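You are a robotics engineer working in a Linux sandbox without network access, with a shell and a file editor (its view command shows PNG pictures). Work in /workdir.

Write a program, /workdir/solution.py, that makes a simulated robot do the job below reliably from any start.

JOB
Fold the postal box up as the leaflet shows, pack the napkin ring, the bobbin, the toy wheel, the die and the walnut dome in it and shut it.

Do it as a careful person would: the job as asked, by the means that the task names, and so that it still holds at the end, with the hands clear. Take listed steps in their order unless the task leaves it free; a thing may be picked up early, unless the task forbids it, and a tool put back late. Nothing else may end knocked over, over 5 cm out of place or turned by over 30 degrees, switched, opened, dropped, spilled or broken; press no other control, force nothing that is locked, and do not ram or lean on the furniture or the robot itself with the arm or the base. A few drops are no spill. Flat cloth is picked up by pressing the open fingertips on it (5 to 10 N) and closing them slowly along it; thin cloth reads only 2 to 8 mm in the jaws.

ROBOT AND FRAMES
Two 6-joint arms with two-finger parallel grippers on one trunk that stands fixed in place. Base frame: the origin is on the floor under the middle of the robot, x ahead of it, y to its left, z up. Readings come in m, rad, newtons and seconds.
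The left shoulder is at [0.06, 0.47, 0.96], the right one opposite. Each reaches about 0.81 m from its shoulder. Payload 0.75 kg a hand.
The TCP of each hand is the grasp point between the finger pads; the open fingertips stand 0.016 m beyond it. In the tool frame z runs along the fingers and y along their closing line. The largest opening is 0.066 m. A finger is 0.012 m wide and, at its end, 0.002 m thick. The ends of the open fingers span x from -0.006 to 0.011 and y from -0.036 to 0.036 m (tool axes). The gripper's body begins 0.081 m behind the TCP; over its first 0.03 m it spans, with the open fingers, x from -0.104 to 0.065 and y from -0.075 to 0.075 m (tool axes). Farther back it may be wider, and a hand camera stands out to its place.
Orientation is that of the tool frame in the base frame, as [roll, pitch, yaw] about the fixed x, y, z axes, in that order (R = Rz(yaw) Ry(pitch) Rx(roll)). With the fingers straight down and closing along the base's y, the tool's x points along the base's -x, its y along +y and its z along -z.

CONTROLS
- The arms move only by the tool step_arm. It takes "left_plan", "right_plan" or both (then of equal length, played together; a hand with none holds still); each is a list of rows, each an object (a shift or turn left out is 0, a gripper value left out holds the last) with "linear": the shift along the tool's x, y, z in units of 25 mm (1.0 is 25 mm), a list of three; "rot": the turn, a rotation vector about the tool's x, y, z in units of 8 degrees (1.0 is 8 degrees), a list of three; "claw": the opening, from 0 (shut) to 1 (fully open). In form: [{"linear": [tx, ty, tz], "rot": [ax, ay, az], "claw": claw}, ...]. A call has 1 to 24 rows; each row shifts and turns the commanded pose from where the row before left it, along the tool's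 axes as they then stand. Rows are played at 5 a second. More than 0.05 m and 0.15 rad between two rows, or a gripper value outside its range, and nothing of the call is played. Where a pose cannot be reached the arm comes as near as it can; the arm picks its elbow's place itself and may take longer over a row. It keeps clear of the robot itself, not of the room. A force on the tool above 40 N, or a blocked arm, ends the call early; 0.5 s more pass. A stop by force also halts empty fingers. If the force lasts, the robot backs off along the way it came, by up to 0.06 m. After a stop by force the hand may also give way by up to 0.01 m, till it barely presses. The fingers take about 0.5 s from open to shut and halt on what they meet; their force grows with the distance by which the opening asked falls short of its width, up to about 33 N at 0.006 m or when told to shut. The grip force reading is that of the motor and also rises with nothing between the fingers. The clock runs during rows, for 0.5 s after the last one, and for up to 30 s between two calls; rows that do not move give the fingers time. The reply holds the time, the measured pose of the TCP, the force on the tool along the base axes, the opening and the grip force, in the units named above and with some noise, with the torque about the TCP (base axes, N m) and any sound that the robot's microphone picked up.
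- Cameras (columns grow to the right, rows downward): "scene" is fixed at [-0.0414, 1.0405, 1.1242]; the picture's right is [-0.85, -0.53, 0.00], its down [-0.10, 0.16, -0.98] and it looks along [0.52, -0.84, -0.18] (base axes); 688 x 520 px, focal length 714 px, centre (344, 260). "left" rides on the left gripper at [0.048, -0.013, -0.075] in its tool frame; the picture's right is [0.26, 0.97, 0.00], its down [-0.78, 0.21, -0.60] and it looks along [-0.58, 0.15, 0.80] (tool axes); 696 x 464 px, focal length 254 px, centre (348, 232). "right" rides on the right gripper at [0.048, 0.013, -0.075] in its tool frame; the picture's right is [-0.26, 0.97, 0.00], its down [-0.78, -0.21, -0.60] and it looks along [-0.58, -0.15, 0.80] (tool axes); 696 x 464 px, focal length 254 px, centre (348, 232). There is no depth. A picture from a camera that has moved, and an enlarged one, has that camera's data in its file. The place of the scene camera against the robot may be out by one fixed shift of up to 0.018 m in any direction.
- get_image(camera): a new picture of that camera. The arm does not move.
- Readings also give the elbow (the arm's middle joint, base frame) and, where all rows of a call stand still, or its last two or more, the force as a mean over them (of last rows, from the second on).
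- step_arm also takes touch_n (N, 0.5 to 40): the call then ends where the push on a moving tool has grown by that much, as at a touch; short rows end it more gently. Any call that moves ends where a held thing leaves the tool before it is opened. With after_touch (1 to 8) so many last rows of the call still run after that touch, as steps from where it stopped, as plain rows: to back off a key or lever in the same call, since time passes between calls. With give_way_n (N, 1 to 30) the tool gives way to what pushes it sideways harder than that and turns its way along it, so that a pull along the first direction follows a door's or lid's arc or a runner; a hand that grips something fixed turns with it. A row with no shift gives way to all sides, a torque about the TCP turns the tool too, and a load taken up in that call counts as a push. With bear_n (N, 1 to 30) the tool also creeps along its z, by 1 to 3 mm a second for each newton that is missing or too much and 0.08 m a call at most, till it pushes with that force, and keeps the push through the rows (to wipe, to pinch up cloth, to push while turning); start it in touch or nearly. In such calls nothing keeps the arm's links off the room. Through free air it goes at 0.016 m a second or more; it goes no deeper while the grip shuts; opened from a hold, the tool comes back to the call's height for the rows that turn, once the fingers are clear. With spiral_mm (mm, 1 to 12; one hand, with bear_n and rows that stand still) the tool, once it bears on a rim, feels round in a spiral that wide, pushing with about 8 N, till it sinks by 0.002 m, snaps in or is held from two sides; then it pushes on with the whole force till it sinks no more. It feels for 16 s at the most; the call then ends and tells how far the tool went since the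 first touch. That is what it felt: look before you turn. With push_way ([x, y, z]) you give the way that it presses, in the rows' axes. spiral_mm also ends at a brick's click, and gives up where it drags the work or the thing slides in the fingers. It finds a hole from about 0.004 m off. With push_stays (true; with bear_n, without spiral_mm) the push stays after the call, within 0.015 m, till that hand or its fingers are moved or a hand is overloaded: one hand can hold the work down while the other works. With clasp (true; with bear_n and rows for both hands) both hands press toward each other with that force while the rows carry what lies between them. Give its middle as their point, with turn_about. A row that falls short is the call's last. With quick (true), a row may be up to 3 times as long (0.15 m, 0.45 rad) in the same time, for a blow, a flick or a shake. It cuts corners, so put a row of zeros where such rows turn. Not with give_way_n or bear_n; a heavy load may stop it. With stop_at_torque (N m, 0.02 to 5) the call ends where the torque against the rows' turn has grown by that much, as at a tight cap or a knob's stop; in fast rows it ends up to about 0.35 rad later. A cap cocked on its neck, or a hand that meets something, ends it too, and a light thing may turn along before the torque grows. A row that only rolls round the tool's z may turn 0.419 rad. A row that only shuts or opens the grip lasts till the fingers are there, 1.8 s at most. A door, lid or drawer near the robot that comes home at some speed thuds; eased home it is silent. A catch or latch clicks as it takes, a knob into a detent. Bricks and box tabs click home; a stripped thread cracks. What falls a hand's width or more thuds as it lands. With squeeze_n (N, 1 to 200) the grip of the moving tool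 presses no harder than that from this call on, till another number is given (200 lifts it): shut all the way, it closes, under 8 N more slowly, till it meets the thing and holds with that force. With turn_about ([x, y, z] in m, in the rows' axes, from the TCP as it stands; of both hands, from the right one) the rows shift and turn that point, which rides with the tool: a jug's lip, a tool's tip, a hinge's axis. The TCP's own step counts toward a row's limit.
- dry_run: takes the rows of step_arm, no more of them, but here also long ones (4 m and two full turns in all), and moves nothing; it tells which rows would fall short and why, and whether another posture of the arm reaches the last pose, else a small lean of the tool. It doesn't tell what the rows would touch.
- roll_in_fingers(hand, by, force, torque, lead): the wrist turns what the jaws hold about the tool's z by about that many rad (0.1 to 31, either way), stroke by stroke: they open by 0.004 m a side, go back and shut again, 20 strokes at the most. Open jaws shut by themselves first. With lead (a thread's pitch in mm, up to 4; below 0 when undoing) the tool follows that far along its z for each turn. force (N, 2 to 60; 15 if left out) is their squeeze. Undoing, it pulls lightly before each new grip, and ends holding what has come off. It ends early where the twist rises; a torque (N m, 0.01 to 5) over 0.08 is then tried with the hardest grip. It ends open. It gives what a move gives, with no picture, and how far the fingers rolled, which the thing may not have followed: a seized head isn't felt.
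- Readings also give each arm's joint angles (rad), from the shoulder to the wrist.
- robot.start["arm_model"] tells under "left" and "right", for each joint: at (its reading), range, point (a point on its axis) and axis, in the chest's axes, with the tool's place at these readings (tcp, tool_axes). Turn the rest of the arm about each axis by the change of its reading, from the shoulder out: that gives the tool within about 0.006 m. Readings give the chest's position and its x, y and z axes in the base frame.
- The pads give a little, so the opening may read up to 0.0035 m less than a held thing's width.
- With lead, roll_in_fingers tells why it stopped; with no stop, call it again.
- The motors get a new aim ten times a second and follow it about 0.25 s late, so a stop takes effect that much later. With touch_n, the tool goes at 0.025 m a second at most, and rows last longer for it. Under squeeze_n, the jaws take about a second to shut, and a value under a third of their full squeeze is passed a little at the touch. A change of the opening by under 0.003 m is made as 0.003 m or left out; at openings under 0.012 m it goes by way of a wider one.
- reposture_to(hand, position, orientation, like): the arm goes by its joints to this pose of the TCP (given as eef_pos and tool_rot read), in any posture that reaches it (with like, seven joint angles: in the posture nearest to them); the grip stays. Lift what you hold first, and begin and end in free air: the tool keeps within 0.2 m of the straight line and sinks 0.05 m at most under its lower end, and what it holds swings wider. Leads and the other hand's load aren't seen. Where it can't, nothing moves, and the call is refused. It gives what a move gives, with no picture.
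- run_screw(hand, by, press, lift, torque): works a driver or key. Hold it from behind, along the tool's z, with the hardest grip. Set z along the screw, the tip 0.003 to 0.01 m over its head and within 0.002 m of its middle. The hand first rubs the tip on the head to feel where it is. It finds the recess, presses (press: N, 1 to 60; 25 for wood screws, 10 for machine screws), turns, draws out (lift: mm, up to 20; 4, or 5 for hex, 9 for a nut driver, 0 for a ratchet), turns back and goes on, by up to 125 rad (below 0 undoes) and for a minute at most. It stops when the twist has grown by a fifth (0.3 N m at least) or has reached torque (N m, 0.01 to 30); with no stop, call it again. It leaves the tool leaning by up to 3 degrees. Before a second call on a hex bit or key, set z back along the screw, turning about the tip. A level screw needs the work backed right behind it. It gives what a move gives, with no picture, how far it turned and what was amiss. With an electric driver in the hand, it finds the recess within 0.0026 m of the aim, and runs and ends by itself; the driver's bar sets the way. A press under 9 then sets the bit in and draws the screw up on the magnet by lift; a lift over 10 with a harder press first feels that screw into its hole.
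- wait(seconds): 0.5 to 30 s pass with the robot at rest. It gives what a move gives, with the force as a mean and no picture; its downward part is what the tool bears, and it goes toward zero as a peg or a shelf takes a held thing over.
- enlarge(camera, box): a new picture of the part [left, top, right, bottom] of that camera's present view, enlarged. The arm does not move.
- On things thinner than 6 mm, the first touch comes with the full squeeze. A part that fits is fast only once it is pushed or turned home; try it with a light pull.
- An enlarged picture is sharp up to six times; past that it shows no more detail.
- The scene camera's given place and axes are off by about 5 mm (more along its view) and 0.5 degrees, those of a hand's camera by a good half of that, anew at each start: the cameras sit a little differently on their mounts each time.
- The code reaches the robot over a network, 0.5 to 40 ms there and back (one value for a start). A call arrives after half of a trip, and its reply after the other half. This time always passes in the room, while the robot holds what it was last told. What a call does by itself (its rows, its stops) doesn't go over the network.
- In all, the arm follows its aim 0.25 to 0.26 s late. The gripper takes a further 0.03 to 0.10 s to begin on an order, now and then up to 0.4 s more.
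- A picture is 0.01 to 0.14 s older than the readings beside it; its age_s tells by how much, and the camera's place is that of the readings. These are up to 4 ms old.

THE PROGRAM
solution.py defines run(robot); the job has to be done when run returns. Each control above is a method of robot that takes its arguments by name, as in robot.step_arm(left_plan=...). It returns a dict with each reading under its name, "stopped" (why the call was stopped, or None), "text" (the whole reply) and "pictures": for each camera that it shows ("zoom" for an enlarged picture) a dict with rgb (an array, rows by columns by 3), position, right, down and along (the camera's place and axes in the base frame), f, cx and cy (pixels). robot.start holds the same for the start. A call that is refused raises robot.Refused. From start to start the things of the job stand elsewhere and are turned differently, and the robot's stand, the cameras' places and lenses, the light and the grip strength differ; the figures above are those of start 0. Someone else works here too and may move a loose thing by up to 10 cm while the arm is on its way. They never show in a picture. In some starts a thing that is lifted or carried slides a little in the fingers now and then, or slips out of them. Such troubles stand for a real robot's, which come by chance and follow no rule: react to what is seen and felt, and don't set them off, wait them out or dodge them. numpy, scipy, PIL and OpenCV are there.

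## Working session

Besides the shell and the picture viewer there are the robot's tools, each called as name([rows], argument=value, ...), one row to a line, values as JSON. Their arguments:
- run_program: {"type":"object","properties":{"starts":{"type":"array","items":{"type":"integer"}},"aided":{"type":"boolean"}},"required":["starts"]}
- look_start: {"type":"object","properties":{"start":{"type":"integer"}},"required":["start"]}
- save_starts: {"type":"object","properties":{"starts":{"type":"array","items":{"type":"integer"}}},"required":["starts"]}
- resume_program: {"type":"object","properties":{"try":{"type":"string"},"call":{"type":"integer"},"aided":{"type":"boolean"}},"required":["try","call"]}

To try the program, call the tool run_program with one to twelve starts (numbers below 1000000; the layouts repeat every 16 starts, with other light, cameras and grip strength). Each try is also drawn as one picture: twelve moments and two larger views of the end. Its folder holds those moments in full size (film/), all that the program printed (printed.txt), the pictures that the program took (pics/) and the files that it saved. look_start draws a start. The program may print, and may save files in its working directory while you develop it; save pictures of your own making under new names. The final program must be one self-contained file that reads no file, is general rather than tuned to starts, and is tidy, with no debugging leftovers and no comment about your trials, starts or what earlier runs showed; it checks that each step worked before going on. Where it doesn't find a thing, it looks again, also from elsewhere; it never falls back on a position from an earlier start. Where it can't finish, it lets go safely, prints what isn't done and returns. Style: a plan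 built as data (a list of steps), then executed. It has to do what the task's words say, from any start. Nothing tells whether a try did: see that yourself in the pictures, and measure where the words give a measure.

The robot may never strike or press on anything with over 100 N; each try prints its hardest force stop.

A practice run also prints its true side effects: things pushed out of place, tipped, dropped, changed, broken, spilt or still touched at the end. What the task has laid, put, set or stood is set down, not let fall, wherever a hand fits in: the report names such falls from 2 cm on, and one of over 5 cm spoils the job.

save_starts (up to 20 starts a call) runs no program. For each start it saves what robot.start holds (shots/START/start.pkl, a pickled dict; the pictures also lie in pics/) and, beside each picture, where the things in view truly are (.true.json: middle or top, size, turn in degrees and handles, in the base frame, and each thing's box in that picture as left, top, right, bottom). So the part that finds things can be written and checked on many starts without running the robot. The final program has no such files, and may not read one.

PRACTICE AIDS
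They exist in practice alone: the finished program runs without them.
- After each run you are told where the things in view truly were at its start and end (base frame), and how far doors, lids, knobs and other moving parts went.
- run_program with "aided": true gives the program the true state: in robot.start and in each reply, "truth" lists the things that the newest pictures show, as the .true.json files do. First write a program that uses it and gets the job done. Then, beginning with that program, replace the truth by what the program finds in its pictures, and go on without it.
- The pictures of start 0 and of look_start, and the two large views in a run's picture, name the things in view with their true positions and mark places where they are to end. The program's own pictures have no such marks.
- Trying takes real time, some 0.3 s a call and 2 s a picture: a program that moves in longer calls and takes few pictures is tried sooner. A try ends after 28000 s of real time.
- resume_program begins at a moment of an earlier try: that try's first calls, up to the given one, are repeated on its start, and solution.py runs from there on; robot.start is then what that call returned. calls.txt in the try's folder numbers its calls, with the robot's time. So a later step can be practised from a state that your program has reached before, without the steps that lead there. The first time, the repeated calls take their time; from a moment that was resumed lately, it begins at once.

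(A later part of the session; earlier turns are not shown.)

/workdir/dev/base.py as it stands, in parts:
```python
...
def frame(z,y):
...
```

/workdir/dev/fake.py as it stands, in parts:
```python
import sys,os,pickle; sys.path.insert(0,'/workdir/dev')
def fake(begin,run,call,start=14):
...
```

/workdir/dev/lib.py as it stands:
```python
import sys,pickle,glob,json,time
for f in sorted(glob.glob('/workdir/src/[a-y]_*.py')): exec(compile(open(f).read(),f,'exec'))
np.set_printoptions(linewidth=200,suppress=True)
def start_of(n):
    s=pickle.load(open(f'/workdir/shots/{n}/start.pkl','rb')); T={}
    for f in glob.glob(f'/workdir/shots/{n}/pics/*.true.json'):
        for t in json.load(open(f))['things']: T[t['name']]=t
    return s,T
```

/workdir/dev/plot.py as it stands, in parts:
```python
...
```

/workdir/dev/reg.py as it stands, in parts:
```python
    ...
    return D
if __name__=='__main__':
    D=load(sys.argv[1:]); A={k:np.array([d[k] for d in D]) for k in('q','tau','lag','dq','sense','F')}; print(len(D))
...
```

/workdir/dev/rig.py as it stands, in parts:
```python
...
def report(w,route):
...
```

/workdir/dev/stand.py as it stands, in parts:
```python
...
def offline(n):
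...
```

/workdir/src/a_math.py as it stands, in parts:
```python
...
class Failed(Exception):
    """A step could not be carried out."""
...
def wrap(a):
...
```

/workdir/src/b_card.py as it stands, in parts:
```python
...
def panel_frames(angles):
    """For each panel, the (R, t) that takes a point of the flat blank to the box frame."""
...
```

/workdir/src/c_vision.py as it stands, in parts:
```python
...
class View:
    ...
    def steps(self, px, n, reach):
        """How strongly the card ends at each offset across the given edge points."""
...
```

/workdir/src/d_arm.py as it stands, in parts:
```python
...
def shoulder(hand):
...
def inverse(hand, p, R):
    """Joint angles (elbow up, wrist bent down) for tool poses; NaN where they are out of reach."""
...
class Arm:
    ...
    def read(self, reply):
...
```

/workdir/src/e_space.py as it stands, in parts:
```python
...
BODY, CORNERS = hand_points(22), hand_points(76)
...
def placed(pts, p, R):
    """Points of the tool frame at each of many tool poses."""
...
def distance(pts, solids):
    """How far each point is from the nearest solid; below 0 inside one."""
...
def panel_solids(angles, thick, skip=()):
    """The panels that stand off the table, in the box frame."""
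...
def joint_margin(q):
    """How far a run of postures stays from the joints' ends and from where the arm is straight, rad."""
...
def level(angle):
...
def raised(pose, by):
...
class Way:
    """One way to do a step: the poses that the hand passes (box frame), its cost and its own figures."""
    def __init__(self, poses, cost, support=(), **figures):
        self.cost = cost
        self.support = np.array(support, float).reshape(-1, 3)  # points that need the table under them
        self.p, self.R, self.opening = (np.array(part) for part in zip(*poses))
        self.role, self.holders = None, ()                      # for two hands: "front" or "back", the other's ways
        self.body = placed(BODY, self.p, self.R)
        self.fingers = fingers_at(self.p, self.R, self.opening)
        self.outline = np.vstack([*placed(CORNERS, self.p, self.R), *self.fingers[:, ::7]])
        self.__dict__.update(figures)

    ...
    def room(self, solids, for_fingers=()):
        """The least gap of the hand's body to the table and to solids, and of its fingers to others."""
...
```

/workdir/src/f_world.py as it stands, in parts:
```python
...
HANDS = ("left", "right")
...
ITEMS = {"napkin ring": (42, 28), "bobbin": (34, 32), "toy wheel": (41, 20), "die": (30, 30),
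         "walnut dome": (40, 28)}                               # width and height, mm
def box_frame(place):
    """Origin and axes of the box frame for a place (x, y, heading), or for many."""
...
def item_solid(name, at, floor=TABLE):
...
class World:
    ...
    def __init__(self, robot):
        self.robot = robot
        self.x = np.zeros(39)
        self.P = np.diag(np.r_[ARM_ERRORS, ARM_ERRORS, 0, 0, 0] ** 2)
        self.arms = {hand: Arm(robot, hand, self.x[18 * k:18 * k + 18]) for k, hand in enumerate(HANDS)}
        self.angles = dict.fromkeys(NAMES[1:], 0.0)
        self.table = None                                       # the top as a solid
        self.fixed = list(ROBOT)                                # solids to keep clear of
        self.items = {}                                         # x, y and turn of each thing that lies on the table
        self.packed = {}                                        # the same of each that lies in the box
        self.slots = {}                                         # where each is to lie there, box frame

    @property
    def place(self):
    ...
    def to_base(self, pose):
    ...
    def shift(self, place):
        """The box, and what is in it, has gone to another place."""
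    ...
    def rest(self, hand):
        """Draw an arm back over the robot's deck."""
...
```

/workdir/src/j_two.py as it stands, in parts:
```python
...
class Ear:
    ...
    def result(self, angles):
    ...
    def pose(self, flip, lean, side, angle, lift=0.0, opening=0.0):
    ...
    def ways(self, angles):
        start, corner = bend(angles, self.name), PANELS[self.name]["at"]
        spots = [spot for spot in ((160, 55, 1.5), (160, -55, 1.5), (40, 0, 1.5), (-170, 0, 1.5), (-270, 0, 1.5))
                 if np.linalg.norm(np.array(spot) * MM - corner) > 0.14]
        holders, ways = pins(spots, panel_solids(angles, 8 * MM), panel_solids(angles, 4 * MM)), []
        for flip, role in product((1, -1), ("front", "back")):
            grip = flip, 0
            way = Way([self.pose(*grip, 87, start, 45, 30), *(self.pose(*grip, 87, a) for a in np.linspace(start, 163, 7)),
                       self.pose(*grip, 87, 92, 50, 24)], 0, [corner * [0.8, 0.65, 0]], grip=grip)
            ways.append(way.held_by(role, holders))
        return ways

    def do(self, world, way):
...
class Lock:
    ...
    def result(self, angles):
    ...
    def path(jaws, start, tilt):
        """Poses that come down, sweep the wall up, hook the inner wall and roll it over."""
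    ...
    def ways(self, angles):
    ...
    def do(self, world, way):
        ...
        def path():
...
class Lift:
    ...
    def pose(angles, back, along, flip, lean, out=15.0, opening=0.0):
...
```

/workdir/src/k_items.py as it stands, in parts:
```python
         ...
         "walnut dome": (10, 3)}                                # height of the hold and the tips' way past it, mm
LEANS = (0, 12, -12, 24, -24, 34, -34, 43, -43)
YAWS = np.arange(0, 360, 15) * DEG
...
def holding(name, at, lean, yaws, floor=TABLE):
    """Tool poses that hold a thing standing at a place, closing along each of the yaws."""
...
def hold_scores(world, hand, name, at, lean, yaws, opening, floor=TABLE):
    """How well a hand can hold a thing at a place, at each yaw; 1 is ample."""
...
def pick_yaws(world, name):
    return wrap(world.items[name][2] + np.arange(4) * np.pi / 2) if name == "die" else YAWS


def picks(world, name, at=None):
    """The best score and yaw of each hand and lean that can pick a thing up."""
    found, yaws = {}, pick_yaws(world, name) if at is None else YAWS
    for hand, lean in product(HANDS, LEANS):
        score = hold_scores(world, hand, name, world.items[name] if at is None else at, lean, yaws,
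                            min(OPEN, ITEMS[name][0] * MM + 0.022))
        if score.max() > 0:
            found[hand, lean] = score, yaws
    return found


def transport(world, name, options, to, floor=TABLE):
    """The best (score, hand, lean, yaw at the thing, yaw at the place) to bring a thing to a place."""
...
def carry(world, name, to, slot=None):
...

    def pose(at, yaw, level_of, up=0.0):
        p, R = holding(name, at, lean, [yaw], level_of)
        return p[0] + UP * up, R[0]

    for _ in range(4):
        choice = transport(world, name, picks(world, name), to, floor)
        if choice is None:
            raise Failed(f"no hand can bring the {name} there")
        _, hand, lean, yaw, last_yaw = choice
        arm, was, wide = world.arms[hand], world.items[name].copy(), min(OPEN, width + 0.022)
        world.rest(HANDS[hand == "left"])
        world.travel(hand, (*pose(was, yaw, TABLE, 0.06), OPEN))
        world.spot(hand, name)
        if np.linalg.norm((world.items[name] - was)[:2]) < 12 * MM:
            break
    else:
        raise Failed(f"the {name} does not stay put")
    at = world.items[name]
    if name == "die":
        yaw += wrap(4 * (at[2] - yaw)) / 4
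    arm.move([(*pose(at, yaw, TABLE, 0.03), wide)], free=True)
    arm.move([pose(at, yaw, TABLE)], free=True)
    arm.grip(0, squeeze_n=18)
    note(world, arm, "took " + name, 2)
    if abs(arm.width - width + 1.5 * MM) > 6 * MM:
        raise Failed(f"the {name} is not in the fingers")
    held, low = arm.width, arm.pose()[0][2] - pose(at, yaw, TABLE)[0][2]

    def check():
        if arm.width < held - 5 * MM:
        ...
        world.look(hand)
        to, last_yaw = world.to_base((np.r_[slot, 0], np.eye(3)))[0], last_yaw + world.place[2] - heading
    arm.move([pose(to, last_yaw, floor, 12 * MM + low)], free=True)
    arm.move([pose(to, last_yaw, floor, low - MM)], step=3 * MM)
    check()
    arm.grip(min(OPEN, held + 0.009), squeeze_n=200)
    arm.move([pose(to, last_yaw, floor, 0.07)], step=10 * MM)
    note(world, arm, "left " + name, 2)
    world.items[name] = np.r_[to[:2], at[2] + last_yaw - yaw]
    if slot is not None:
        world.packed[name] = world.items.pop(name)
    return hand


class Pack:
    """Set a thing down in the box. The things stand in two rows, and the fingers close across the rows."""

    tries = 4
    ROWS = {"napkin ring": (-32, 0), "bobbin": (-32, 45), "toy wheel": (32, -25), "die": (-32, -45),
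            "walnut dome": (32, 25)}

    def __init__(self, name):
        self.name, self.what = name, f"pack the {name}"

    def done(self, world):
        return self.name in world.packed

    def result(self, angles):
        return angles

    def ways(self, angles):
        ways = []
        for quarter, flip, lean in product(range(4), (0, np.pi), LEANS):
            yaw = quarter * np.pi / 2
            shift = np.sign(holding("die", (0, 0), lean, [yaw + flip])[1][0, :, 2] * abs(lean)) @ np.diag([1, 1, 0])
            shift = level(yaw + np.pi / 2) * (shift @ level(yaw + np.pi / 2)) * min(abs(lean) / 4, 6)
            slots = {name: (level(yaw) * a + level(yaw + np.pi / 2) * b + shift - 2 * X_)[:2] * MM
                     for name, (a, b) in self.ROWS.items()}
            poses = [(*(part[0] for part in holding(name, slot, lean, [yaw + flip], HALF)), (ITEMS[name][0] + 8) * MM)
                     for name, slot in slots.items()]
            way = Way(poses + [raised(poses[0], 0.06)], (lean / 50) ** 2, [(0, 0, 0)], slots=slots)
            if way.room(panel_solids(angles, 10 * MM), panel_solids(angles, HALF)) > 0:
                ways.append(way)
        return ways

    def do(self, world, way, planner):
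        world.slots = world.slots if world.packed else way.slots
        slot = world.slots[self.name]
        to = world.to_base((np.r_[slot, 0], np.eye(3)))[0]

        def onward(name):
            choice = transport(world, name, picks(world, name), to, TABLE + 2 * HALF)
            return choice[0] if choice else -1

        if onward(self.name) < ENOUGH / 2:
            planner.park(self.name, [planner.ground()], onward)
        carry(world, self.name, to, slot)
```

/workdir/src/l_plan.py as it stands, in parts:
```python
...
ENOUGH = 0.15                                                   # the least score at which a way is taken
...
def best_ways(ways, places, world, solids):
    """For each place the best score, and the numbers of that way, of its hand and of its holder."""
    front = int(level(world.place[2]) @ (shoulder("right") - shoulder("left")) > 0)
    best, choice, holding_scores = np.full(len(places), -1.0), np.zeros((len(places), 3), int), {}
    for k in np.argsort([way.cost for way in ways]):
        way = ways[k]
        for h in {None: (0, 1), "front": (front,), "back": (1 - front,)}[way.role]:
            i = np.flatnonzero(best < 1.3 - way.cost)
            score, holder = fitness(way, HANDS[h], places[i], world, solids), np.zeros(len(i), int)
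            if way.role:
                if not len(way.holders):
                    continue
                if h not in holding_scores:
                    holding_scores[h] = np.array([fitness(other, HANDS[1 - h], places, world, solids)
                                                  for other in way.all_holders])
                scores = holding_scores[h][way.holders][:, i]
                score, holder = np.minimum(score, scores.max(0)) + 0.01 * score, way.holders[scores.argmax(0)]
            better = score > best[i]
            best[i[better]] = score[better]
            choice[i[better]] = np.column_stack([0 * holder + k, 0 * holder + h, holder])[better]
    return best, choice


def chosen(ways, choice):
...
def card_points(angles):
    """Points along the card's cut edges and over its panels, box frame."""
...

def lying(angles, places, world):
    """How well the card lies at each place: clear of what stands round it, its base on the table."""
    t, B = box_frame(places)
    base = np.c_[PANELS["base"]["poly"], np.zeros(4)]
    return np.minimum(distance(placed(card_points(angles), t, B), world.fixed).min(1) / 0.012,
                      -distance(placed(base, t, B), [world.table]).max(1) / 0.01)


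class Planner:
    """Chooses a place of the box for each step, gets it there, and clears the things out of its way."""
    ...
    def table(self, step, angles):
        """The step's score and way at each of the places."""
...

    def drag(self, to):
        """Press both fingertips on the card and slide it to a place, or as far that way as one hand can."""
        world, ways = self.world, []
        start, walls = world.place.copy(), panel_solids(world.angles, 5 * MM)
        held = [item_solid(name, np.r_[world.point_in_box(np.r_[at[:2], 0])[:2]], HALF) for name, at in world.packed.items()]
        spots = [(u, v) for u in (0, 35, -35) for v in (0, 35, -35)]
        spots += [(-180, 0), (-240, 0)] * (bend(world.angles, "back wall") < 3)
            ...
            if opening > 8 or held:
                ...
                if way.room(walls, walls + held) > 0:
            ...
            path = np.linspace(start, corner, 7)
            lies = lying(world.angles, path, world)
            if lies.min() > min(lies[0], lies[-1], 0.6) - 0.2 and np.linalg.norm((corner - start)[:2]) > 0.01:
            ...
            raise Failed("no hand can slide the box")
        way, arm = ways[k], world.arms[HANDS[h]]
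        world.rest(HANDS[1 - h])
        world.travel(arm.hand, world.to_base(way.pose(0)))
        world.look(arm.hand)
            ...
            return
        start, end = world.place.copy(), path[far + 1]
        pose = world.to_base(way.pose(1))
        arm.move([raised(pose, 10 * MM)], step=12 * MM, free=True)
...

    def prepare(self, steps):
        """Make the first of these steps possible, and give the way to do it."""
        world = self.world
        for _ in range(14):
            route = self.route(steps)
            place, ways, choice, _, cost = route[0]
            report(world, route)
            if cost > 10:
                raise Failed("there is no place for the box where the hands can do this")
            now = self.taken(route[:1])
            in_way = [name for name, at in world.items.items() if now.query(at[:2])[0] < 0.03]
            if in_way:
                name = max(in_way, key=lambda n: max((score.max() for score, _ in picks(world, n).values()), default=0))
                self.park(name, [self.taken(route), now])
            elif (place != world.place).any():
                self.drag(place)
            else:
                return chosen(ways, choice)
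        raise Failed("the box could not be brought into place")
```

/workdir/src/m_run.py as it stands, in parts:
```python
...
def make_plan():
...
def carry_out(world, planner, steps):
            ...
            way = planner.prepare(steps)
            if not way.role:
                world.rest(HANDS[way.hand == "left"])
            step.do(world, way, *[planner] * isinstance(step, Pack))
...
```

```bash
cd /workdir; python - <<'E'
p='src/j_two.py'; s=open(p).read()
s=s.replace('''        for flip, role in product((1, -1), ("front", "back")):
            grip = flip, 0
''','''        for *grip, role in product((1, -1), (0, 10, -10), ("front", "back")):
''').replace("self.pose(*grip, 87, 92, 50, 24)], 0, [corner","self.pose(*grip, 87, 92, 50, 24)], abs(grip[1]) / 100, [corner")
open(p,'w').write(s)
E
cat > dev/dry.py <<'E'
"""the planner on a layout without the robot: python dev/dry.py start..."""
import sys; sys.path.insert(0,'/workdir/dev')
from stand import *
import lib, traceback
from plot import *
V=int(os.environ.get('V',0)) if (os:=__import__('os')) else 0
EV=[]; SNAP=[]
def sd(w,p): return (np.array(p[:2])@w.table[1][:2,:2]*[1,-1]).round(2)
def snap(w,tag): SNAP.append((tag,w.place.copy(),dict(w.angles),{k:v.copy() for k,v in {**w.items,**w.packed}.items()}))
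def carry(w,name,to,slot=None):
    floor=TABLE+2*HALF*(slot is not None); c=transport(w,name,picks(w,name),to,floor)
    if c is None: raise Failed('no hand can bring '+name)
    at=w.items[name]; w.items[name]=np.r_[to[:2],at[2]+c[4]-c[3]]
    if slot is not None: w.packed[name]=w.items.pop(name)
    EV.append(('P' if slot is not None else 'p')+name[0]+f'{c[0]:.1f}'); V and print('   carry',name,sd(w,at),'->',sd(w,to),c[1],c[2],round(c[0],2)); snap(w,'carry '+name); return c[1]
def slide(self,way,arm,end):
    w=self.world; EV.append(f'D{np.linalg.norm((end-w.place)[:2])*100:.0f}'); V and print('   drag',sd(w,w.place),'->',sd(w,end),round(end[2]/DEG),arm.hand)
    w.shift(end+RNG.normal(size=3)*[.005,.005,.025]); snap(w,'drag')
lib.carry=carry; Planner.slide=slide; lib.report=lambda w,r:None
def run(n):
    global RNG; RNG=np.random.default_rng(n); EV.clear(); SNAP.clear(); t0=time.time()
    w=offline(n); P=Planner(w); plan=make_plan(); snap(w,'start'); low=[]
    try:
        for k,s in enumerate(plan):
            way=P.prepare(plan[k:]); sc=best_ways(P.ways(s,w.angles),w.place[None],w,w.fixed)[0][0]; low.append((round(sc,2),k))
            V and print(k,s.what,way.hand,sd(w,w.place),round(w.place[2]/DEG),round(sc,2))
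            EV.append(str(k))
            if isinstance(s,Pack): s.do(w,way,P)
            w.angles=s.result(w.angles); w.shift(w.place+RNG.normal(size=3)*[.002,.002,.01])
    except Failed as e: EV.append('FAILED '+s.what+': '+str(e)); snap(w,'failed')
    print(n,f'{time.time()-t0:.0f}s',' '.join(EV),'low',[(float(a),b) for a,b in sorted(low)[:3]],flush=True)
    return w
def draw(w,name):
    tiles=[]; B=w.table[1][:2,:2]
    def px(p): s,d=(np.atleast_2d(p)[:,:2]@B*[1,-1]).T; c=w.table[0][:2]@B*[1,-1]; return np.c_[190-(s-c[0])*300,100-(d-c[1])*300].round().astype('i4')
    for tag,pl,ang,items in SNAP[:20]:
        im=np.full((230,380,3),255,'u1')
        for c,R,h,_ in [w.table]+w.fixed:
            cv2.polylines(im,[cv2.convexHull(px(c+np.array(list(product((1,-1),repeat=3)))*h@R.T))],True,(150,150,150))
        t,Bb=box_frame(pl)
        for k,(R,at) in panel_frames(ang).items(): cv2.polylines(im,[px((PANELS[k]['poly']@R[:,:2].T+at)@Bb.T+t)],True,(40,100,160))
        for k,at in items.items(): cv2.circle(im,tuple(map(int,px(at)[0])),6,(0,0,200)); cv2.putText(im,k[0],tuple(map(int,px(at)[0]+(-4,4))),0,.35,(0,0,0))
        cv2.putText(im,tag,(3,12),0,.4,(0,0,0)); tiles.append(im)
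    tiles+=[tiles[0]*0]*(-len(tiles)%4); cv2.imwrite(name,np.vstack([np.hstack(tiles[i:i+4]) for i in range(0,len(tiles),4)]))
if __name__=='__main__':
    for n in map(int,sys.argv[1:]): draw(run(n),f'/tmp/dry{n}.png')
E
python - <<'E'
p='/workdir/src/l_plan.py'; s=open(p).read()
s=s.replace('''        way, arm = ways[k], world.arms[HANDS[h]]
        world.rest(HANDS[1 - h])
''','''        self.slide(ways[k], world.arms[HANDS[h]], path[far + 1])

    def slide(self, way, arm, end):
        world, start = self.world, self.world.place.copy()
        world.rest(HANDS[arm.hand == "left"])
''').replace("        start, end = world.place.copy(), path[far + 1]\n","        start = world.place.copy()\n")
open(p,'w').write(s)
E
(timeout 560 python dev/dry.py 1 2 3 4 5 6 7 0 > /tmp/dA.txt 2>&1 &) ; timeout 560 python dev/dry.py 8 9 10 11 12 13 15 14 > /tmp/dB.txt 2>&1; sleep 5; cat /tmp/dA.txt /tmp/dB.txt | cut -c1-330
```

```text
1 68s pn0.8 pt0.4 pb0.9 pw1.2 FAILED fold the right side to 24 degrees: there is no room to stand the die low []
2 72s pb0.8 pn1.1 pt1.0 pd0.6 pw0.9 D16 0 1 2 3 4 5 6 7 8 D10 9 10 11 12 D15 13 14 15 16 17 18 19 20 21 22 Pn1.0 23 Pb0.4 24 Pt0.9 25 Pd0.4 26 pw0.5 Pw0.6 27 low [(0.44, 10), (0.67, 16), (0.8, 21)]
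3 54s pn0.7 pt0.7 pb1.1 pw0.6 FAILED fold the right side to 24 degrees: there is no room to stand the die low []
4 86s pn1.2 pd0.8 pt1.2 D12 0 1 2 3 4 5 6 7 8 D5 9 10 11 12 13 pb1.2 pw0.5 D20 14 15 16 17 18 19 D6 20 21 22 Pn0.5 23 pb1.2 FAILED pack the bobbin: no hand can bring bobbin low [(0.46, 21), (0.63, 8), (0.64, 10)]
5 85s pn1.1 pt1.2 pw1.3 D16 0 1 2 3 4 5 6 7 8 9 D5 10 11 12 pb0.1 D14 13 14 15 16 17 18 19 20 21 22 Pn0.1 23 Pb1.0 24 Pt0.8 25 Pd0.1 26 Pw1.2 27 low [(0.63, 8), (0.73, 10), (0.88, 7)]
6 70s 0 1 2 3 4 5 pt0.8 6 7 pn0.5 D9 8 9 10 11 12 pb1.1 pw0.3 D17 13 14 15 16 17 18 19 20 21 22 Pn0.5 23 pb0.9 Pb0.1 24 Pt0.5 25 FAILED pack the die: there is no room to stand the die low [(0.15, 16), (0.31, 10), (0.41, 8)]
7 73s pb0.8 pn1.2 pt0.5 D12 0 1 2 3 4 5 6 7 8 D7 9 10 11 12 FAILED lock the front wall: there is no room to stand the die low [(0.63, 8), (0.92, 7), (0.95, 10)]
8 62s pt1.0 pn0.5 pw0.8 FAILED fold the right side to 24 degrees: there is no room to stand the die low []
9 69s pn1.2 pb1.2 pt0.8 D14 0 1 2 3 4 5 6 7 8 D10 9 10 11 12 13 D16 14 15 16 17 18 19 20 21 22 Pn0.4 23 Pb0.3 24 Pt0.7 25 Pd0.1 26 Pw1.0 27 low [(0.75, 16), (0.76, 10), (0.81, 8)]
10 82s pt1.2 pn1.2 pb1.0 pw0.4 pd0.4 D22 0 1 2 3 4 5 6 7 8 D9 9 10 11 12 D16 13 14 15 16 17 18 19 20 21 22 Pn0.8 23 pb0.8 FAILED pack the bobbin: no hand can bring bobbin low [(0.46, 21), (0.52, 18), (0.59, 13)]
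11 85s pn1.1 pt0.8 pw0.5 D14 pd0.3 0 1 2 3 4 5 6 D1 7 8 D11 9 10 11 12 D17 13 14 15 D3 16 17 18 19 20 21 D3 22 Pn0.8 23 pb1.2 FAILED pack the bobbin: no hand can bring bobbin low [(0.63, 8), (0.95, 10), (1.02, 16)]
12 76s pn1.2 pt0.8 pd1.2 D14 0 1 2 3 4 5 6 7 8 D8 9 10 11 12 pb1.1 D17 13 14 15 16 17 D2 18 19 20 21 22 Pn1.1 23 pb0.9 Pb0.2 24 Pt0.8 25 Pd1.3 26 pw0.0 Pw1.2 27 low [(0.58, 8), (0.8, 21), (0.87, 7)]
13 73s pn0.8 pt0.5 pb0.9 pw1.0 pd0.9 D20 0 1 2 3 D2 4 5 6 7 8 D11 9 10 11 12 D15 13 14 15 16 17 18 19 20 21 22 pn0.0 Pn1.3 23 pb0.8 FAILED pack the bobbin: no hand can bring bobbin low [(0.59, 21), (0.81, 10), (0.82, 13)]
15 69s pn0.5 pb1.1 pt0.5 pw1.2 pd0.3 D16 0 1 2 3 4 5 6 7 8 D12 9 10 11 12 FAILED lock the front wall: there is no room to stand the die low [(0.83, 8), (0.95, 10), (1.14, 7)]
```

```bash
cd /workdir; cat /tmp/dA.txt /tmp/dB.txt | grep -E "^(0|14) " | cut -c1-300; python -c "
import cv2,numpy as np
a=cv2.imread('/tmp/dry1.png');b=cv2.imread('/tmp/dry13.png');cv2.imwrite('/tmp/v.png',np.vstack([a,b[:690]]))"
```

```text
(no output)
```

View /tmp/v.png

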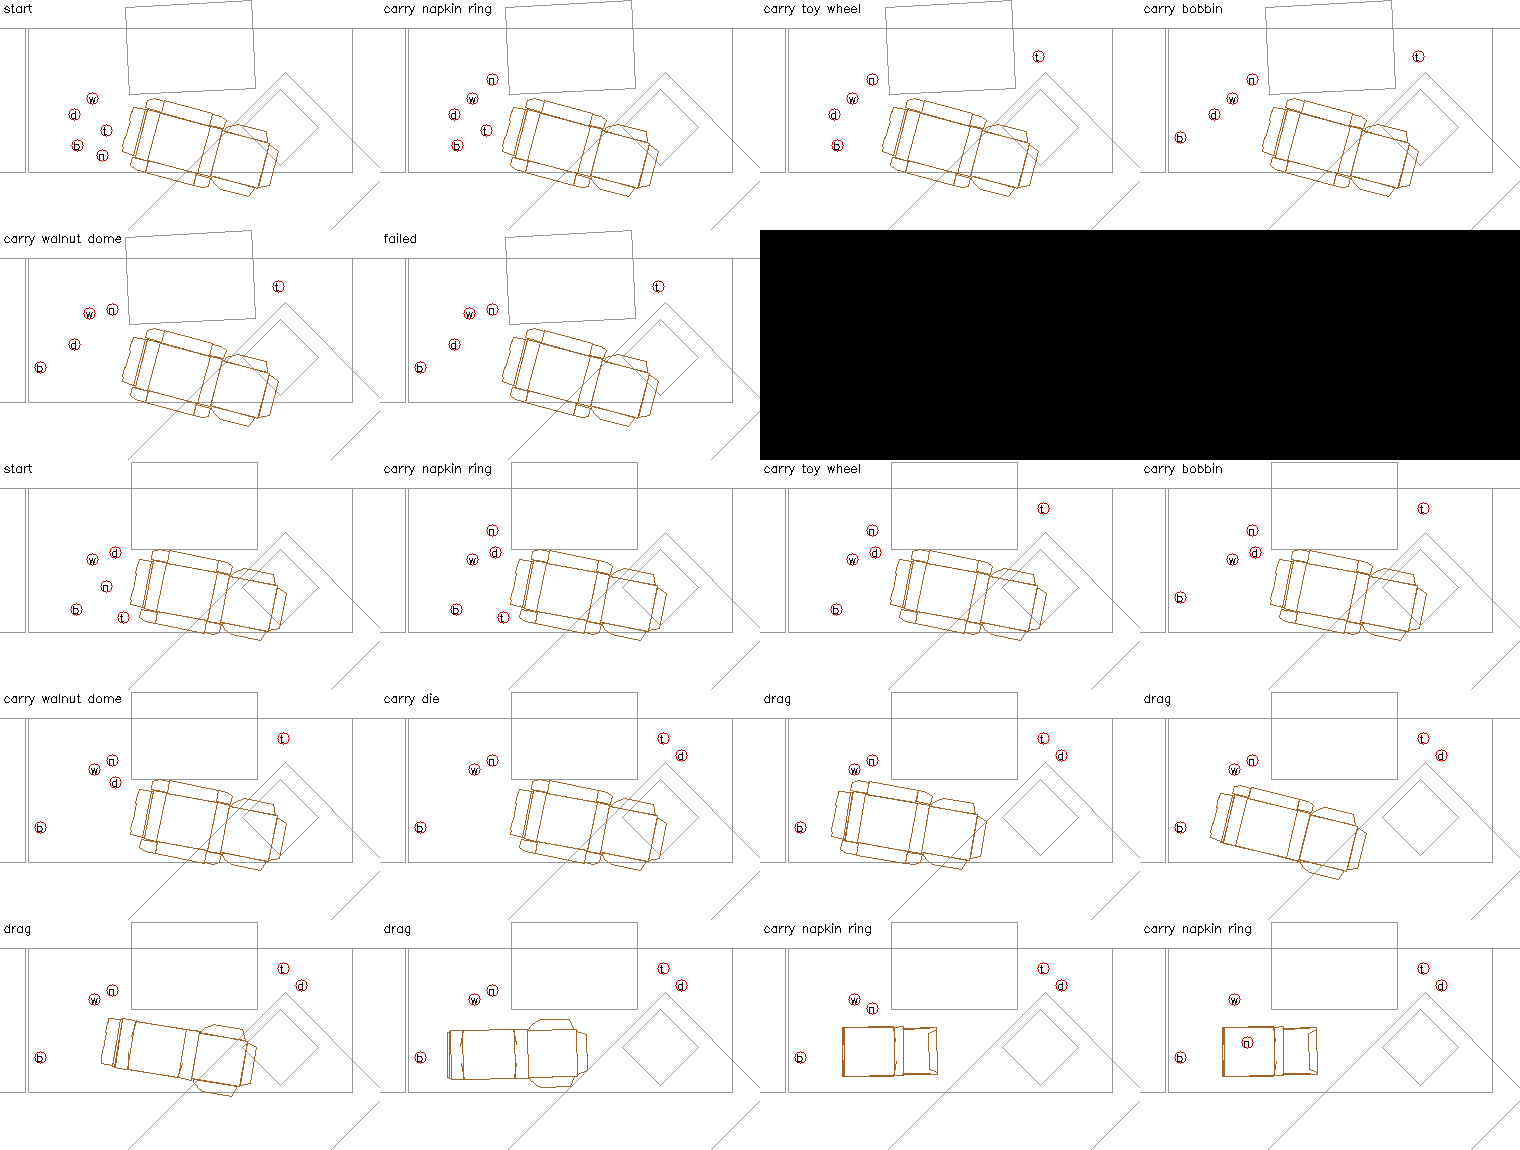

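```bash
cd /workdir; cat > /tmp/t5.py <<'E'
import sys; sys.path.insert(0,'/workdir/dev')
from stand import *
for n in map(int,sys.argv[1:]):
    w=offline(n); P=Planner(w); plan=make_plan(); ang=w.angles; B=w.table[1]
    sd=P.places[:,:2]@B[:2,:2]*[1,-1]; S=np.unique(sd[:,0].round(3)); S=S[(S>(-.45 if n in(0,14) else .02))&(S<.36)][::2 if n in (0,14) else 1]
    print(' '*26,' '.join(f'{s*100:4.0f}' for s in S))
    for k,s in enumerate(plan):
        sc=P.table(s,ang)[2]; ang=s.result(ang)
        if k in (1,2,4,5,15,17,19,23,24,25,26): continue
        print(f'{s.what[5:31]:26s}',' '.join(f'{sc[abs(sd[:,0]-x)<.002].max():4.1f}' if sc[abs(sd[:,0]-x)<.002].max()>0 else '   .' for x in S))
for n in range(16):
    w=offline(n); B=w.table[1][:2,:2]; f=lambda p:'%3.0f,%2.0f'%tuple(p[:2]@B*[100,-100])
    print(f'{n:2d} box',f(w.place),round(w.place[2]/DEG),' | '.join(k[0]+f(v)+' '+''.join(f"{h[0]}{min([abs(l) for (g,l),(sc,_) in picks(w,k).items() if g==h and sc.max()>.15],default=99)}" for h in HANDS).replace('l99','').replace('r99','').ljust(6) for k,v in w.items.items()))
E
python /tmp/t5.py 5
```

```text
                              2    5    8   10   12   15   18   20   22   25   28   30   32   35
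the right side to 24 degre  0.8  1.2  1.3  1.3  1.3  1.3  1.3  1.3  1.3  1.3  1.2  1.2  1.1  1.0
the left side to 24 degree    .  0.3  0.9  1.3  1.3  1.3  1.3  1.3  1.3  1.3  1.2  1.1  1.1  1.0
the right front ear in        .    .    .  0.5  1.2  1.3  1.3  1.3  1.3  1.3  1.3  1.3  1.3  1.3
the left front ear in       0.4  0.8  0.9  1.2  1.2  1.2  1.2  0.8  0.7    .    .    .    .    .
the right back ear in         .    .  0.6  0.6  0.7  0.9  1.2  1.2  1.3  1.3  1.3  1.3  1.2  1.2
the left back ear in        0.9  1.2  1.3  1.3  1.3  1.3  1.3  1.3  1.3  1.3  1.3  1.3  1.3  1.2
the inner wall to 16 degre  0.6  0.4  0.7  1.0  0.8    .    .  0.3  0.8  0.8  0.8  0.8  0.4    .
the inner wall to 52 degre  0.8  1.1  1.2  1.2  1.2    .    .    .    .    .    .    .    .    .
the front wall to 13 degre  1.1  1.1  1.1  1.2  1.2  1.2  1.2  1.1  1.1  1.1  1.1  1.1  1.1  1.1
the front wall                .    .  1.0  1.0  1.0  1.2  1.2  1.2  1.2  1.2  1.2  0.9    .    .
the right lid wing to 50 d    .    .    .    .    .  0.6  1.0  1.1  1.2  1.3  1.3  1.3  1.3  1.3
the left lid wing to 50 de    .    .    .  0.3  0.3  0.3  0.5  1.1  1.2  1.2  1.2  1.2  1.2  1.2
the lid flap to 50 degrees    .    .    .    .    .  0.6  0.7  1.1  1.2  1.2  1.3  1.3  1.3  1.3
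the lid                       .    .    .    .  0.3  0.3  0.3  1.0  1.2  1.2  1.2  1.1  1.0  1.0
 the back wall                .    .    .    .    .    .    .  0.6  1.0  1.1  1.1  1.1  1.2  1.2
the napkin ring             0.3  1.0  1.3  1.3  1.3  1.3  1.3  1.3  1.3  1.3  1.2  1.1  1.1  0.6
the lid                       .  0.6  1.0  1.0  1.0  1.1  1.2  1.2  1.2  1.2  1.2  0.2    .    .
 0 box -19,54 89 n  8,47 l0r34  | b 22,59 l0     | t  7,59 l24    | d 19,70        | w 12,66 l43   
 1 box   5,32 30 n 30,28 l0r12  | b 39,32 l12r34 | t 29,37 l24r0  | d 40,42        | w 34,47 r24   
 2 box   6,35 48 n 34,29 l0r24  | b 41,28 l0r43  | t 29,36 l24r0  | d 36,41 r24    | w 35,49 r24   
 3 box   4,32 50 n 36,30 l0r24  | b 37,37 l24r24 | t 29,38 l34r0  | d 38,48        | w 31,48 r12   
 4 box   6,36 40 n 33,28 l0r12  | b 40,30 l0r34  | t 33,36 l24r12 | d 31,48 r12    | w 38,46 r34   
 5 box   3,42 40 n 33,31 l12r12 | b 37,44 r34    | t 30,41 r0     | d 37,49        | w 28,50 r0    
 6 box   5,33 37 n 27,36 l24r0  | b 37,27 l0r24  | t 27,42 r0     | d 39,46 r34    | w 34,46 r12   
 7 box   8,31 49 n 30,29 l0r12  | b 36,27 l0r24  | t 30,39 l34r12 | d 43,39        | w 28,52 r0    
 8 box   6,31 48 n 31,36 l24r12 | b 44,35 l24    | t 26,46 r0     | d 41,41        | w 33,47 r12   
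 9 box   8,35 35 n 33,33 l12r12 | b 41,30 l0r43  | t 30,41 r12    | d 39,48 r34    | w 28,52 r0    
10 box   1,36 43 n 32,38 l24r12 | b 39,33 l12r34 | t 25,44 r0     | d 41,40 l34    | w 33,46 r12   
11 box   9,36 49 n 35,29 l0r24  | b 45,35 l24    | t 32,36 l24r12 | d 38,47 r43    | w 30,46 r12   
12 box   4,35 45 n 28,31 l12r0  | b 41,32 l12r43 | t 30,39 l34r0  | d 30,47 r12    | w 38,48 r34   
13 box   2,36 34 n 29,38 l34r0  | b 39,30 l0r34  | t 23,27 l0r0   | d 26,49 r0     | w 34,47 r24   
14 box -20,53 95 n  3,46 l0r24  | b 17,55 l0     | t  6,60 l34    | d 23,57 l0     | w 14,64 l34   
15 box   7,37 50 n 35,30 l0r24  | b 42,31 l12    | t 30,43 r0     | d 39,38        | w 34,50 r24   
```

```bash
cd /workdir; python - <<'E'
p='src/k_items.py'; s=open(p).read()
s=s.replace("LEANS = (0, 12, -12, 24, -24, 34, -34, 43, -43)","LEANS = (0, 12, -12, 24, -24, 34, -34, 42, -42, 49, -49)")
s=s.replace('''    return wrap(world.items[name][2] + np.arange(4) * np.pi / 2) if name == "die" else YAWS
''','''    """The ways in which the fingers may close on a thing, and what each costs. They set a die square by themselves."""
    if name != "die":
        return YAWS, 0
    askew = np.tile([0, 8, -8, 16, -16], 4)
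    return world.items[name][2] + (np.repeat(range(0, 360, 90), 5) + askew) * DEG, (askew / 28) ** 2
''')
s=s.replace('''def picks(world, name, at=None):
    """The best score and yaw of each hand and lean that can pick a thing up."""
    found, yaws = {}, pick_yaws(world, name) if at is None else YAWS
    for hand, lean in product(HANDS, LEANS):
        score = hold_scores(world, hand, name, world.items[name] if at is None else at, lean, yaws,
                            min(OPEN, ITEMS[name][0] * MM + 0.022))
''','''def picks(world, name):
    """The scores and yaws of each hand and lean that can pick a thing up."""
    found, (yaws, cost) = {}, pick_yaws(world, name)
    for hand, lean in product(HANDS, LEANS):
        score = hold_scores(world, hand, name, world.items[name], lean, yaws, min(OPEN, ITEMS[name][0] * MM + 0.022)) - cost
''')
s=s.replace('''    if name == "die":
        yaw += wrap(4 * (at[2] - yaw)) / 4
''','''    if name == "die":
        askew = wrap(4 * (at[2] - yaw)) / 4
        yaw += askew - np.clip(askew, -16 * DEG, 16 * DEG)
''')
s=s.replace("world.items[name] = np.r_[to[:2], at[2] + last_yaw - yaw]","world.items[name] = np.r_[to[:2], last_yaw]")
s=s[:s.index("class Pack:")]+'''class Pack:
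    """Set a thing down in the box. The things stand like the five on a die, so the fingers fit between them."""

    tries = 4
    SLOTS = {"napkin ring": (-38, -34), "bobbin": (-3, 0), "toy wheel": (-38, 34), "die": (32, -34), "walnut dome": (32, 34)}

    def __init__(self, name):
        self.name, self.what, self.slot = name, f"pack the {name}", np.array(self.SLOTS[name]) * MM
        self.direct = frozenset()                               # the hands and leans that can fetch it from where it is

    def done(self, world):
        return self.name in world.packed

    def result(self, angles):
        return angles

    def ways(self, angles):
        others = [item_solid(name, np.array(slot) * MM, HALF) for name, slot in list(self.SLOTS.items())[:list(ITEMS).index(self.name)]]
        ways = []
        for lean in LEANS:
            for p, R in zip(*holding(self.name, self.slot, lean, YAWS, 2 * HALF - HALF)):
                pose = p, R, (ITEMS[self.name][0] + 8) * MM
                for hand in HANDS:
                    way = Way([pose, raised(pose, 0.06)], (lean / 70) ** 2 + 0.5 * ((hand, lean) not in self.direct), [(0, 0, 0)])
                    way.role = hand
                    if way.room(panel_solids(angles, 8 * MM), panel_solids(angles, 2.5 * MM) + others) > MM:
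                        ways.append(way)
        return ways

    def do(self, world, way, planner):
        to = world.to_base((np.r_[self.slot, 0], np.eye(3)))[0]
        if not transport(world, self.name, picks(world, self.name), to, TABLE + 2 * HALF):
            planner.bring_nearer(self.name, to)
        carry(world, self.name, to, self.slot)
'''.replace("2 * HALF - HALF","HALF")
open(p,'w').write(s)

p='src/f_world.py'; s=open(p).read()
s=s.replace("        self.slots = {}                                         # where each is to lie there, box frame\n","")
open(p,'w').write(s)
p='src/e_space.py'; s=open(p).read()
s=s.replace('''        self.role, self.holders = None, ()                      # for two hands: "front" or "back", the other's ways
''','''        self.role = None                                        # which hand it is for: "left", "front" and so on
        self.holders = None                                     # for two hands: those of the other's ways that suit
''')
open(p,'w').write(s)
p='src/m_run.py'; s=open(p).read()
s=s.replace("            if not way.role:\n","            if way.role is None:\n")
open(p,'w').write(s)

p='src/l_plan.py'; s=open(p).read()
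s=s.replace('''{None: (0, 1), "front": (front,), "back": (1 - front,)}[way.role]''','''{None: (0, 1), "left": (0,), "right": (1,), "front": (front,), "back": (1 - front,)}[way.role]''')
s=s.replace("            if way.role:\n                if not len","            if way.holders is not None:\n                if not len")
s=s.replace("    if way.role:\n        way.holder =","    if way.holders is not None:\n        way.holder =")
a=s.index("def lying("); b=s.index("    def drag(self")
new='''def lying(stages, places, world):
    """How well the card lies at each place, at all these angles: clear of what stands round it, its base on the table."""
    t, B = box_frame(places)
    base = np.c_[PANELS["base"]["poly"], np.zeros(4)]
    pts = np.unique(np.vstack([card_points(angles) for angles in stages]).round(4), axis=0)
    return np.minimum(distance(placed(pts, t, B), world.fixed).min(1) / 0.012,
                      -distance(placed(base, t, B), [world.table]).max(1) / 0.01)


def stages_of(step, angles):
    """The card's angles before a step, half way and after it."""
    after = step.result(angles)
    return [angles, {name: (angles[name] + after[name]) / 2 for name in angles}, after]


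def low_points(angles, ways=()):
    """Where the card and the hands come as low as the things stand, box frame."""
    pts = np.vstack([card_points(angles), *(way.outline for way in ways)])
    return pts[pts[:, 2] < 0.042]


class Planner:
    """Chooses a place of the box for each step, gets it there, and clears the things out of its way."""

    def __init__(self, world):
        self.world, self.known, self.tables, self.reaches = world, {}, {}, {}
        centre, axes_of, half, _ = world.table

        def grid(margin, *steps):
            spans = (np.arange(margin - size, size - margin, step) for size, step in zip(half, steps))
            return centre[:2] + np.array(list(product(*spans))) @ axes_of[:2, :2].T

        square = np.arctan2(*axes_of[1::-1, 0])
        square += np.pi * (abs(wrap(square - world.place[2])) > np.pi / 2)
        headings = {round(wrap(square + a * DEG - world.place[2]) / (4 * DEG)) for a in (-10, 0, 10)} | {0}
        places = np.array([(*spot, world.place[2] + k * 4 * DEG) for spot in grid(0.08, 0.025, 0.015) for k in headings])
        near = np.min([np.linalg.norm(places[:, :2] - shoulder(hand)[:2], axis=1) for hand in HANDS], 0) < 0.7
        self.places = places[near & (lying([dict.fromkeys(NAMES[1:], 90 * DEG)], places, world) > 0.5)]
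        spots = grid(0.04, 0.02, 0.02)
        free = distance(np.c_[spots, np.full(len(spots), TABLE + 0.045)], world.fixed) > 0.045
        self.spots = spots[free & (np.linalg.norm(spots - world.place[:2] - 0.25 * level(square)[:2], axis=1) < 0.45)]

    def ways(self, step, angles):
        key = step, getattr(step, "direct", None), *(round(a / (6 * DEG)) for a in angles.values())
        if key not in self.known:
            self.known[key] = step.ways(angles)
        return self.known[key]

    def scores(self, step, angles, places, slack=0.0):
        """The step's ways, with the best score and the choice among them at each place."""
        ways, lies = self.ways(step, angles), lying(stages_of(step, angles), places, self.world) + slack
        score, choice = np.full(len(lies), -1.0), np.zeros((len(lies), 3), int)
        score[lies > 0], choice[lies > 0] = best_ways(ways, places[lies > 0], self.world, self.world.fixed)
        return ways, np.minimum(score, lies), choice

    def in_the_way(self, ways, choice, angles, places, names):
        """For each place, a bit for each of these things that the card or the hand would meet."""
        t, B = box_frame(places)
        at = np.einsum("kni,nij->nkj", np.array([self.world.items[name] for name in names]).reshape(-1, 1, 3) - t, B)
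        gaps = cKDTree(low_points(angles)[:, :2]).query(at[..., :2])[0]
        for k in np.unique(choice[:, 0]):
            pts, i = ways[k].outline[ways[k].outline[:, 2] < 0.042, :2], choice[:, 0] == k
            gaps[i] = np.minimum(gaps[i], cKDTree(pts).query(at[i, :, :2])[0])
        return gaps

    def route(self, steps, stuck=()):
        """For each step a place of the box, the way that suits there, the card's angles and the cost."""
        world, places, names = self.world, np.vstack([self.world.place, self.places]), list(self.world.items)
        moved = np.array(list(product((0, 1), repeat=len(names))), bool).reshape(2 ** len(names), -1)
        value, last = (moved @ [50 if name in stuck else 0.5 for name in names])[:, None], np.zeros(1, int)
        angles, stages, stay, loaded = world.angles, [], True, bool(world.packed)
        for step in steps:
            if isinstance(step, Pack) and step.name in names:
                step.direct = frozenset(key for key, (score, _) in picks(world, step.name).items() if score.max() > ENOUGH)
            key = step, getattr(step, "direct", None)
            if key not in self.tables:
                self.tables[key] = angles, *self.scores(step, angles, self.places)
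            planned, ways, score, choice = self.tables[key]
            here = self.scores(step, planned if stages else angles, places[:1], 0.5) if stay else (ways, [-1], choice[:1])
            score, choice, stay = np.r_[here[1], score], np.vstack([here[2], choice]), here[1][0] > ENOUGH
            i = np.flatnonzero(score >= min(ENOUGH, score.max()))
            cost = np.where(score[i] > ENOUGH, (1.3 - np.minimum(score[i], 1.3)) ** 3, 20)
            gaps = np.vstack([self.in_the_way(w, choice[k], angles, places[k], names) + slack
                              for w, k, slack in ((here[0], i[i == 0], 0.008), (ways, i[i > 0], 0))])
            apart = np.linalg.norm(places[last, None, :2] - places[i, :2], axis=2)
            spin = np.abs(wrap(places[last, None, 2] - places[i, 2]))
            moving = np.where(spin <= 1.8 * apart, 1 + 2 * apart + spin, 30) * (last[:, None] != i) * (1 + loaded)
            total = value[:, :, None].astype("f4") + moving.astype("f4")
            value = total.min(1) + cost + 40 * (~moved @ (gaps < 0.04).T)
            stages.append((i, total.argmin(1), cost, (here[0], ways), choice, angles))
            angles, last = step.result(angles), i
            if isinstance(step, Pack):
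                moved, loaded = moved | (np.array(names) == step.name), True
        (subset, k), route = np.unravel_index(value.argmin(), value.shape), []
        for i, before, cost, ways, choice, angles in stages[::-1]:
            route.insert(0, (places[i[k]], ways[int(i[k] > 0)], choice[i[k]], angles, cost[k]))
            k = before[subset, k]
        return route

    def taken(self, route):
        """The table's ground that the card and the low parts of the hands need along a route."""
        last = self.world.place
        pts = [placed(low_points(self.world.angles), *box_frame(last))]
        for place, ways, choice, angles, _ in route:
            pts.append(placed(low_points(angles, [ways[choice[0]]]), *box_frame(place)))
            between = np.linspace(last, place, int(np.linalg.norm((place - last)[:2]) / 0.03) + 2)[1:-1]
            pts += list(placed(low_points(angles), *box_frame(between)))
            last = place
        return cKDTree(np.vstack(pts)[:, :2])

    def reach(self, hand, lean):
        """How well a hand, at a lean, can hold a thing on each spot of the bare table."""
        if (hand, lean) not in self.reaches:
            p, R = holding("walnut dome", self.spots, lean, YAWS)
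            score = np.minimum(joint_margin(inverse(hand, p, R)[..., None, :]) / 0.12, 1.3)
            i, j = np.nonzero(score > 0)
            score[i, j] = np.minimum(score[i, j], distance(placed(CORNERS, p[i, j], R[j]), self.world.fixed).min(1) / 0.02)
            self.reaches[hand, lean] = score.max(1) - (lean / 75) ** 2
        return self.reaches[hand, lean]

    def free_spots(self, name, ground):
        others = np.array([at[:2] for other, at in self.world.items.items() if other != name] + [(9, 9)])
        return (np.linalg.norm(self.spots[:, None] - others, axis=2).min(1) > 0.068) & (ground.query(self.spots)[0] > 0.048)

    def stand(self, name, merit, onward):
        """Stand a thing on the spot of the highest merit that it can be brought to and taken on from."""
        world, best = self.world, (0, None)
        options, was = picks(world, name), world.items[name]
        can = np.max([np.minimum(score.max(), self.reach(*key)) for key, (score, _) in options.items()] + [0 * merit], 0)
        merit = np.where((can > 0) & (merit > 0), merit + np.minimum(can, 0.6), 0) - np.linalg.norm(self.spots - was[:2], axis=1)
        for k in np.argsort(-merit)[:40]:
            choice = merit[k] > 0 and best[0] < 0.5 and transport(world, name, options, self.spots[k])
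            if choice:
                world.items[name] = np.r_[self.spots[k], choice[4]]
                best = max(best, (min(choice[0], onward()), k), key=lambda option: option[0])
                world.items[name] = was
        return best[1] is not None and carry(world, name, self.spots[best[1]])

    def park(self, name, ground):
        """Stand a thing off this ground, or else where the other hand can take it there."""
        def easily():
            return max((score.max() - abs(lean) / 150 for (_, lean), (score, _) in picks(self.world, name).items()), default=0)

        keys, free = list(product(HANDS, LEANS)), self.free_spots(name, ground)
        handy = np.max([self.reach(*key) - abs(key[1]) / 100 for key in keys], 0) * free
        if self.stand(name, handy, easily):
            return True
        onward = np.max([np.minimum(self.reach(*key), np.minimum(self.reach(*key), handy).max()) for key in keys], 0)
        far = np.linalg.norm(self.spots - self.world.items[name][:2], axis=1) > 0.04
        return self.stand(name, onward * far * self.free_spots(name, self.taken([])), easily)

    def bring_nearer(self, name, to):
        """Stand a thing where a hand can take it on to a place in the box."""
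        def onward():
            return (transport(world, name, picks(world, name), to, floor) or [0])[0]

        world, floor = self.world, TABLE + 2 * HALF
        merit = np.max([np.minimum(self.reach(hand, lean), hold_scores(
            world, hand, name, to, lean, YAWS, ITEMS[name][0] * MM + 0.008, floor).max()) for hand, lean in product(HANDS, LEANS)], 0)
        if not self.stand(name, merit * self.free_spots(name, self.taken([])), onward):
            raise Failed(f"no hand can bring the {name} near enough")

'''.replace('"""For each place, a bit for each of these things that the card or the hand would meet."""','"""How far the card and the hand stay from each of these things, at each place."""').replace("def in_the_way","def room_left").replace("self.in_the_way","self.room_left")
s=s[:a]+new+s[b:]
s=s.replace("lying(world.angles, path, world)","lying([world.angles], path, world)")
s=s[:s.index("    def prepare(")]+'''    def prepare(self, steps):
        """Make the first of these steps possible, and give the way to do it."""
        world, stuck = self.world, set()
        for _ in range(16):
            route = self.route(steps, stuck)
            place, ways, choice, _, cost = route[0]
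            report(world, route)
            if cost > 10:
                raise Failed("there is no place for the box where the hands can do this")
            now, moving = self.taken(route[:1]), (place != world.place).any()
            in_way = [name for name, at in world.items.items() if now.query(at[:2])[0] < 0.03 + 0.008 * moving
                      and name not in stuck and not isinstance(steps[0], Pack) + moving == 1 - 2 * moving]
            if in_way:
                in_way.sort(key=lambda name: -max((score.max() for score, _ in picks(world, name).values()), default=0))
                ground = self.taken(route)
                stuck = set() if any(self.park(name, ground) for name in in_way) else stuck | set(in_way)
            elif moving:
                self.drag(place)
            else:
                return chosen(ways, choice)
        raise Failed("the box could not be brought into place")
'''.replace('''
                      and name not in stuck and not isinstance(steps[0], Pack) + moving == 1 - 2 * moving]''','''
                      and name not in stuck and (moving or not isinstance(steps[0], Pack))]''')
open(p,'w').write(s)
p='dev/dry.py'; s=open(p).read()
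s=s.replace("np.r_[to[:2],at[2]+c[4]-c[3]]","np.r_[to[:2],c[4]]").replace("f'{c[0]:.1f}')","f'{c[1][0].upper()}{abs(c[2])}:{c[0]:.1f}')")
s=s.replace("EV.append(str(k))","EV.append(str(k)) if EV[-1:] and not EV[-1].isdigit() else 0")
open(p,'w').write(s)
E
cat > dev/dryall.sh <<'E'
#!/bin/bash
cd /workdir; A=${1:-"1 2 3 4 5 6 7 0"}; B=${2:-"8 9 10 11 12 13 15 14"}
OMP_NUM_THREADS=1 python dev/dry.py $A > /tmp/dA.txt 2>&1 &
OMP_NUM_THREADS=1 python dev/dry.py $B > /tmp/dB.txt 2>&1; wait; cat /tmp/dA.txt /tmp/dB.txt | cut -c1-300
E
chmod +x dev/dryall.sh; dev/dryall.sh "1 3" "8 13"
```

```text
1 81s pnL34:0.9 ptR34:1.0 pbR34:1.0 pwR24:0.2 D13 0 D5 D1 10 D2 13 pdR42:0.5 D15 14 D1 16 PnL34:0.5 23 PbR12:0.4 24 ptR34:0.6 PtR12:1.1 25 pdL12:0.0 PdL34:0.2 26 PwR24:0.2 27 low [(0.46, 18), (0.46, 21), (0.58, 8)]
3 75s pnR24:0.9 ptR34:0.8 pwR34:0.3 pbL34:1.1 D19 0 D11 D6 7 D7 10 D18 13 PnR24:0.7 23 PbL24:0.8 24 PtR24:0.6 25 PdR42:0.2 26 PwR34:0.2 27 low [(0.59, 21), (0.63, 8), (0.82, 14)]
8 79s ptR24:0.7 pnL24:1.2 pwR42:0.8 D12 0 D4 9 D4 13 D12 14 D2 22 PnL34:0.5 23 PbL24:1.2 24 PtR24:0.5 25 FAILED pack the die: no hand can bring the die near enough low [(0.59, 13), (0.59, 21), (0.63, 8)]
13 46s pnR24:1.2 ptL34:0.5 pbR34:0.5 pwR24:1.2 pwR34:1.1 pdR24:1.1 pdR12:1.2 pdR12:1.2 pdR12:1.2 pdR12:1.2 pdR12:1.2 pdR12:1.2 pdR12:1.2 pdR12:1.2 pdR12:1.2 pdR12:1.2 FAILED fold the right side to 24 degrees: the box could not be brought into place low []
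```

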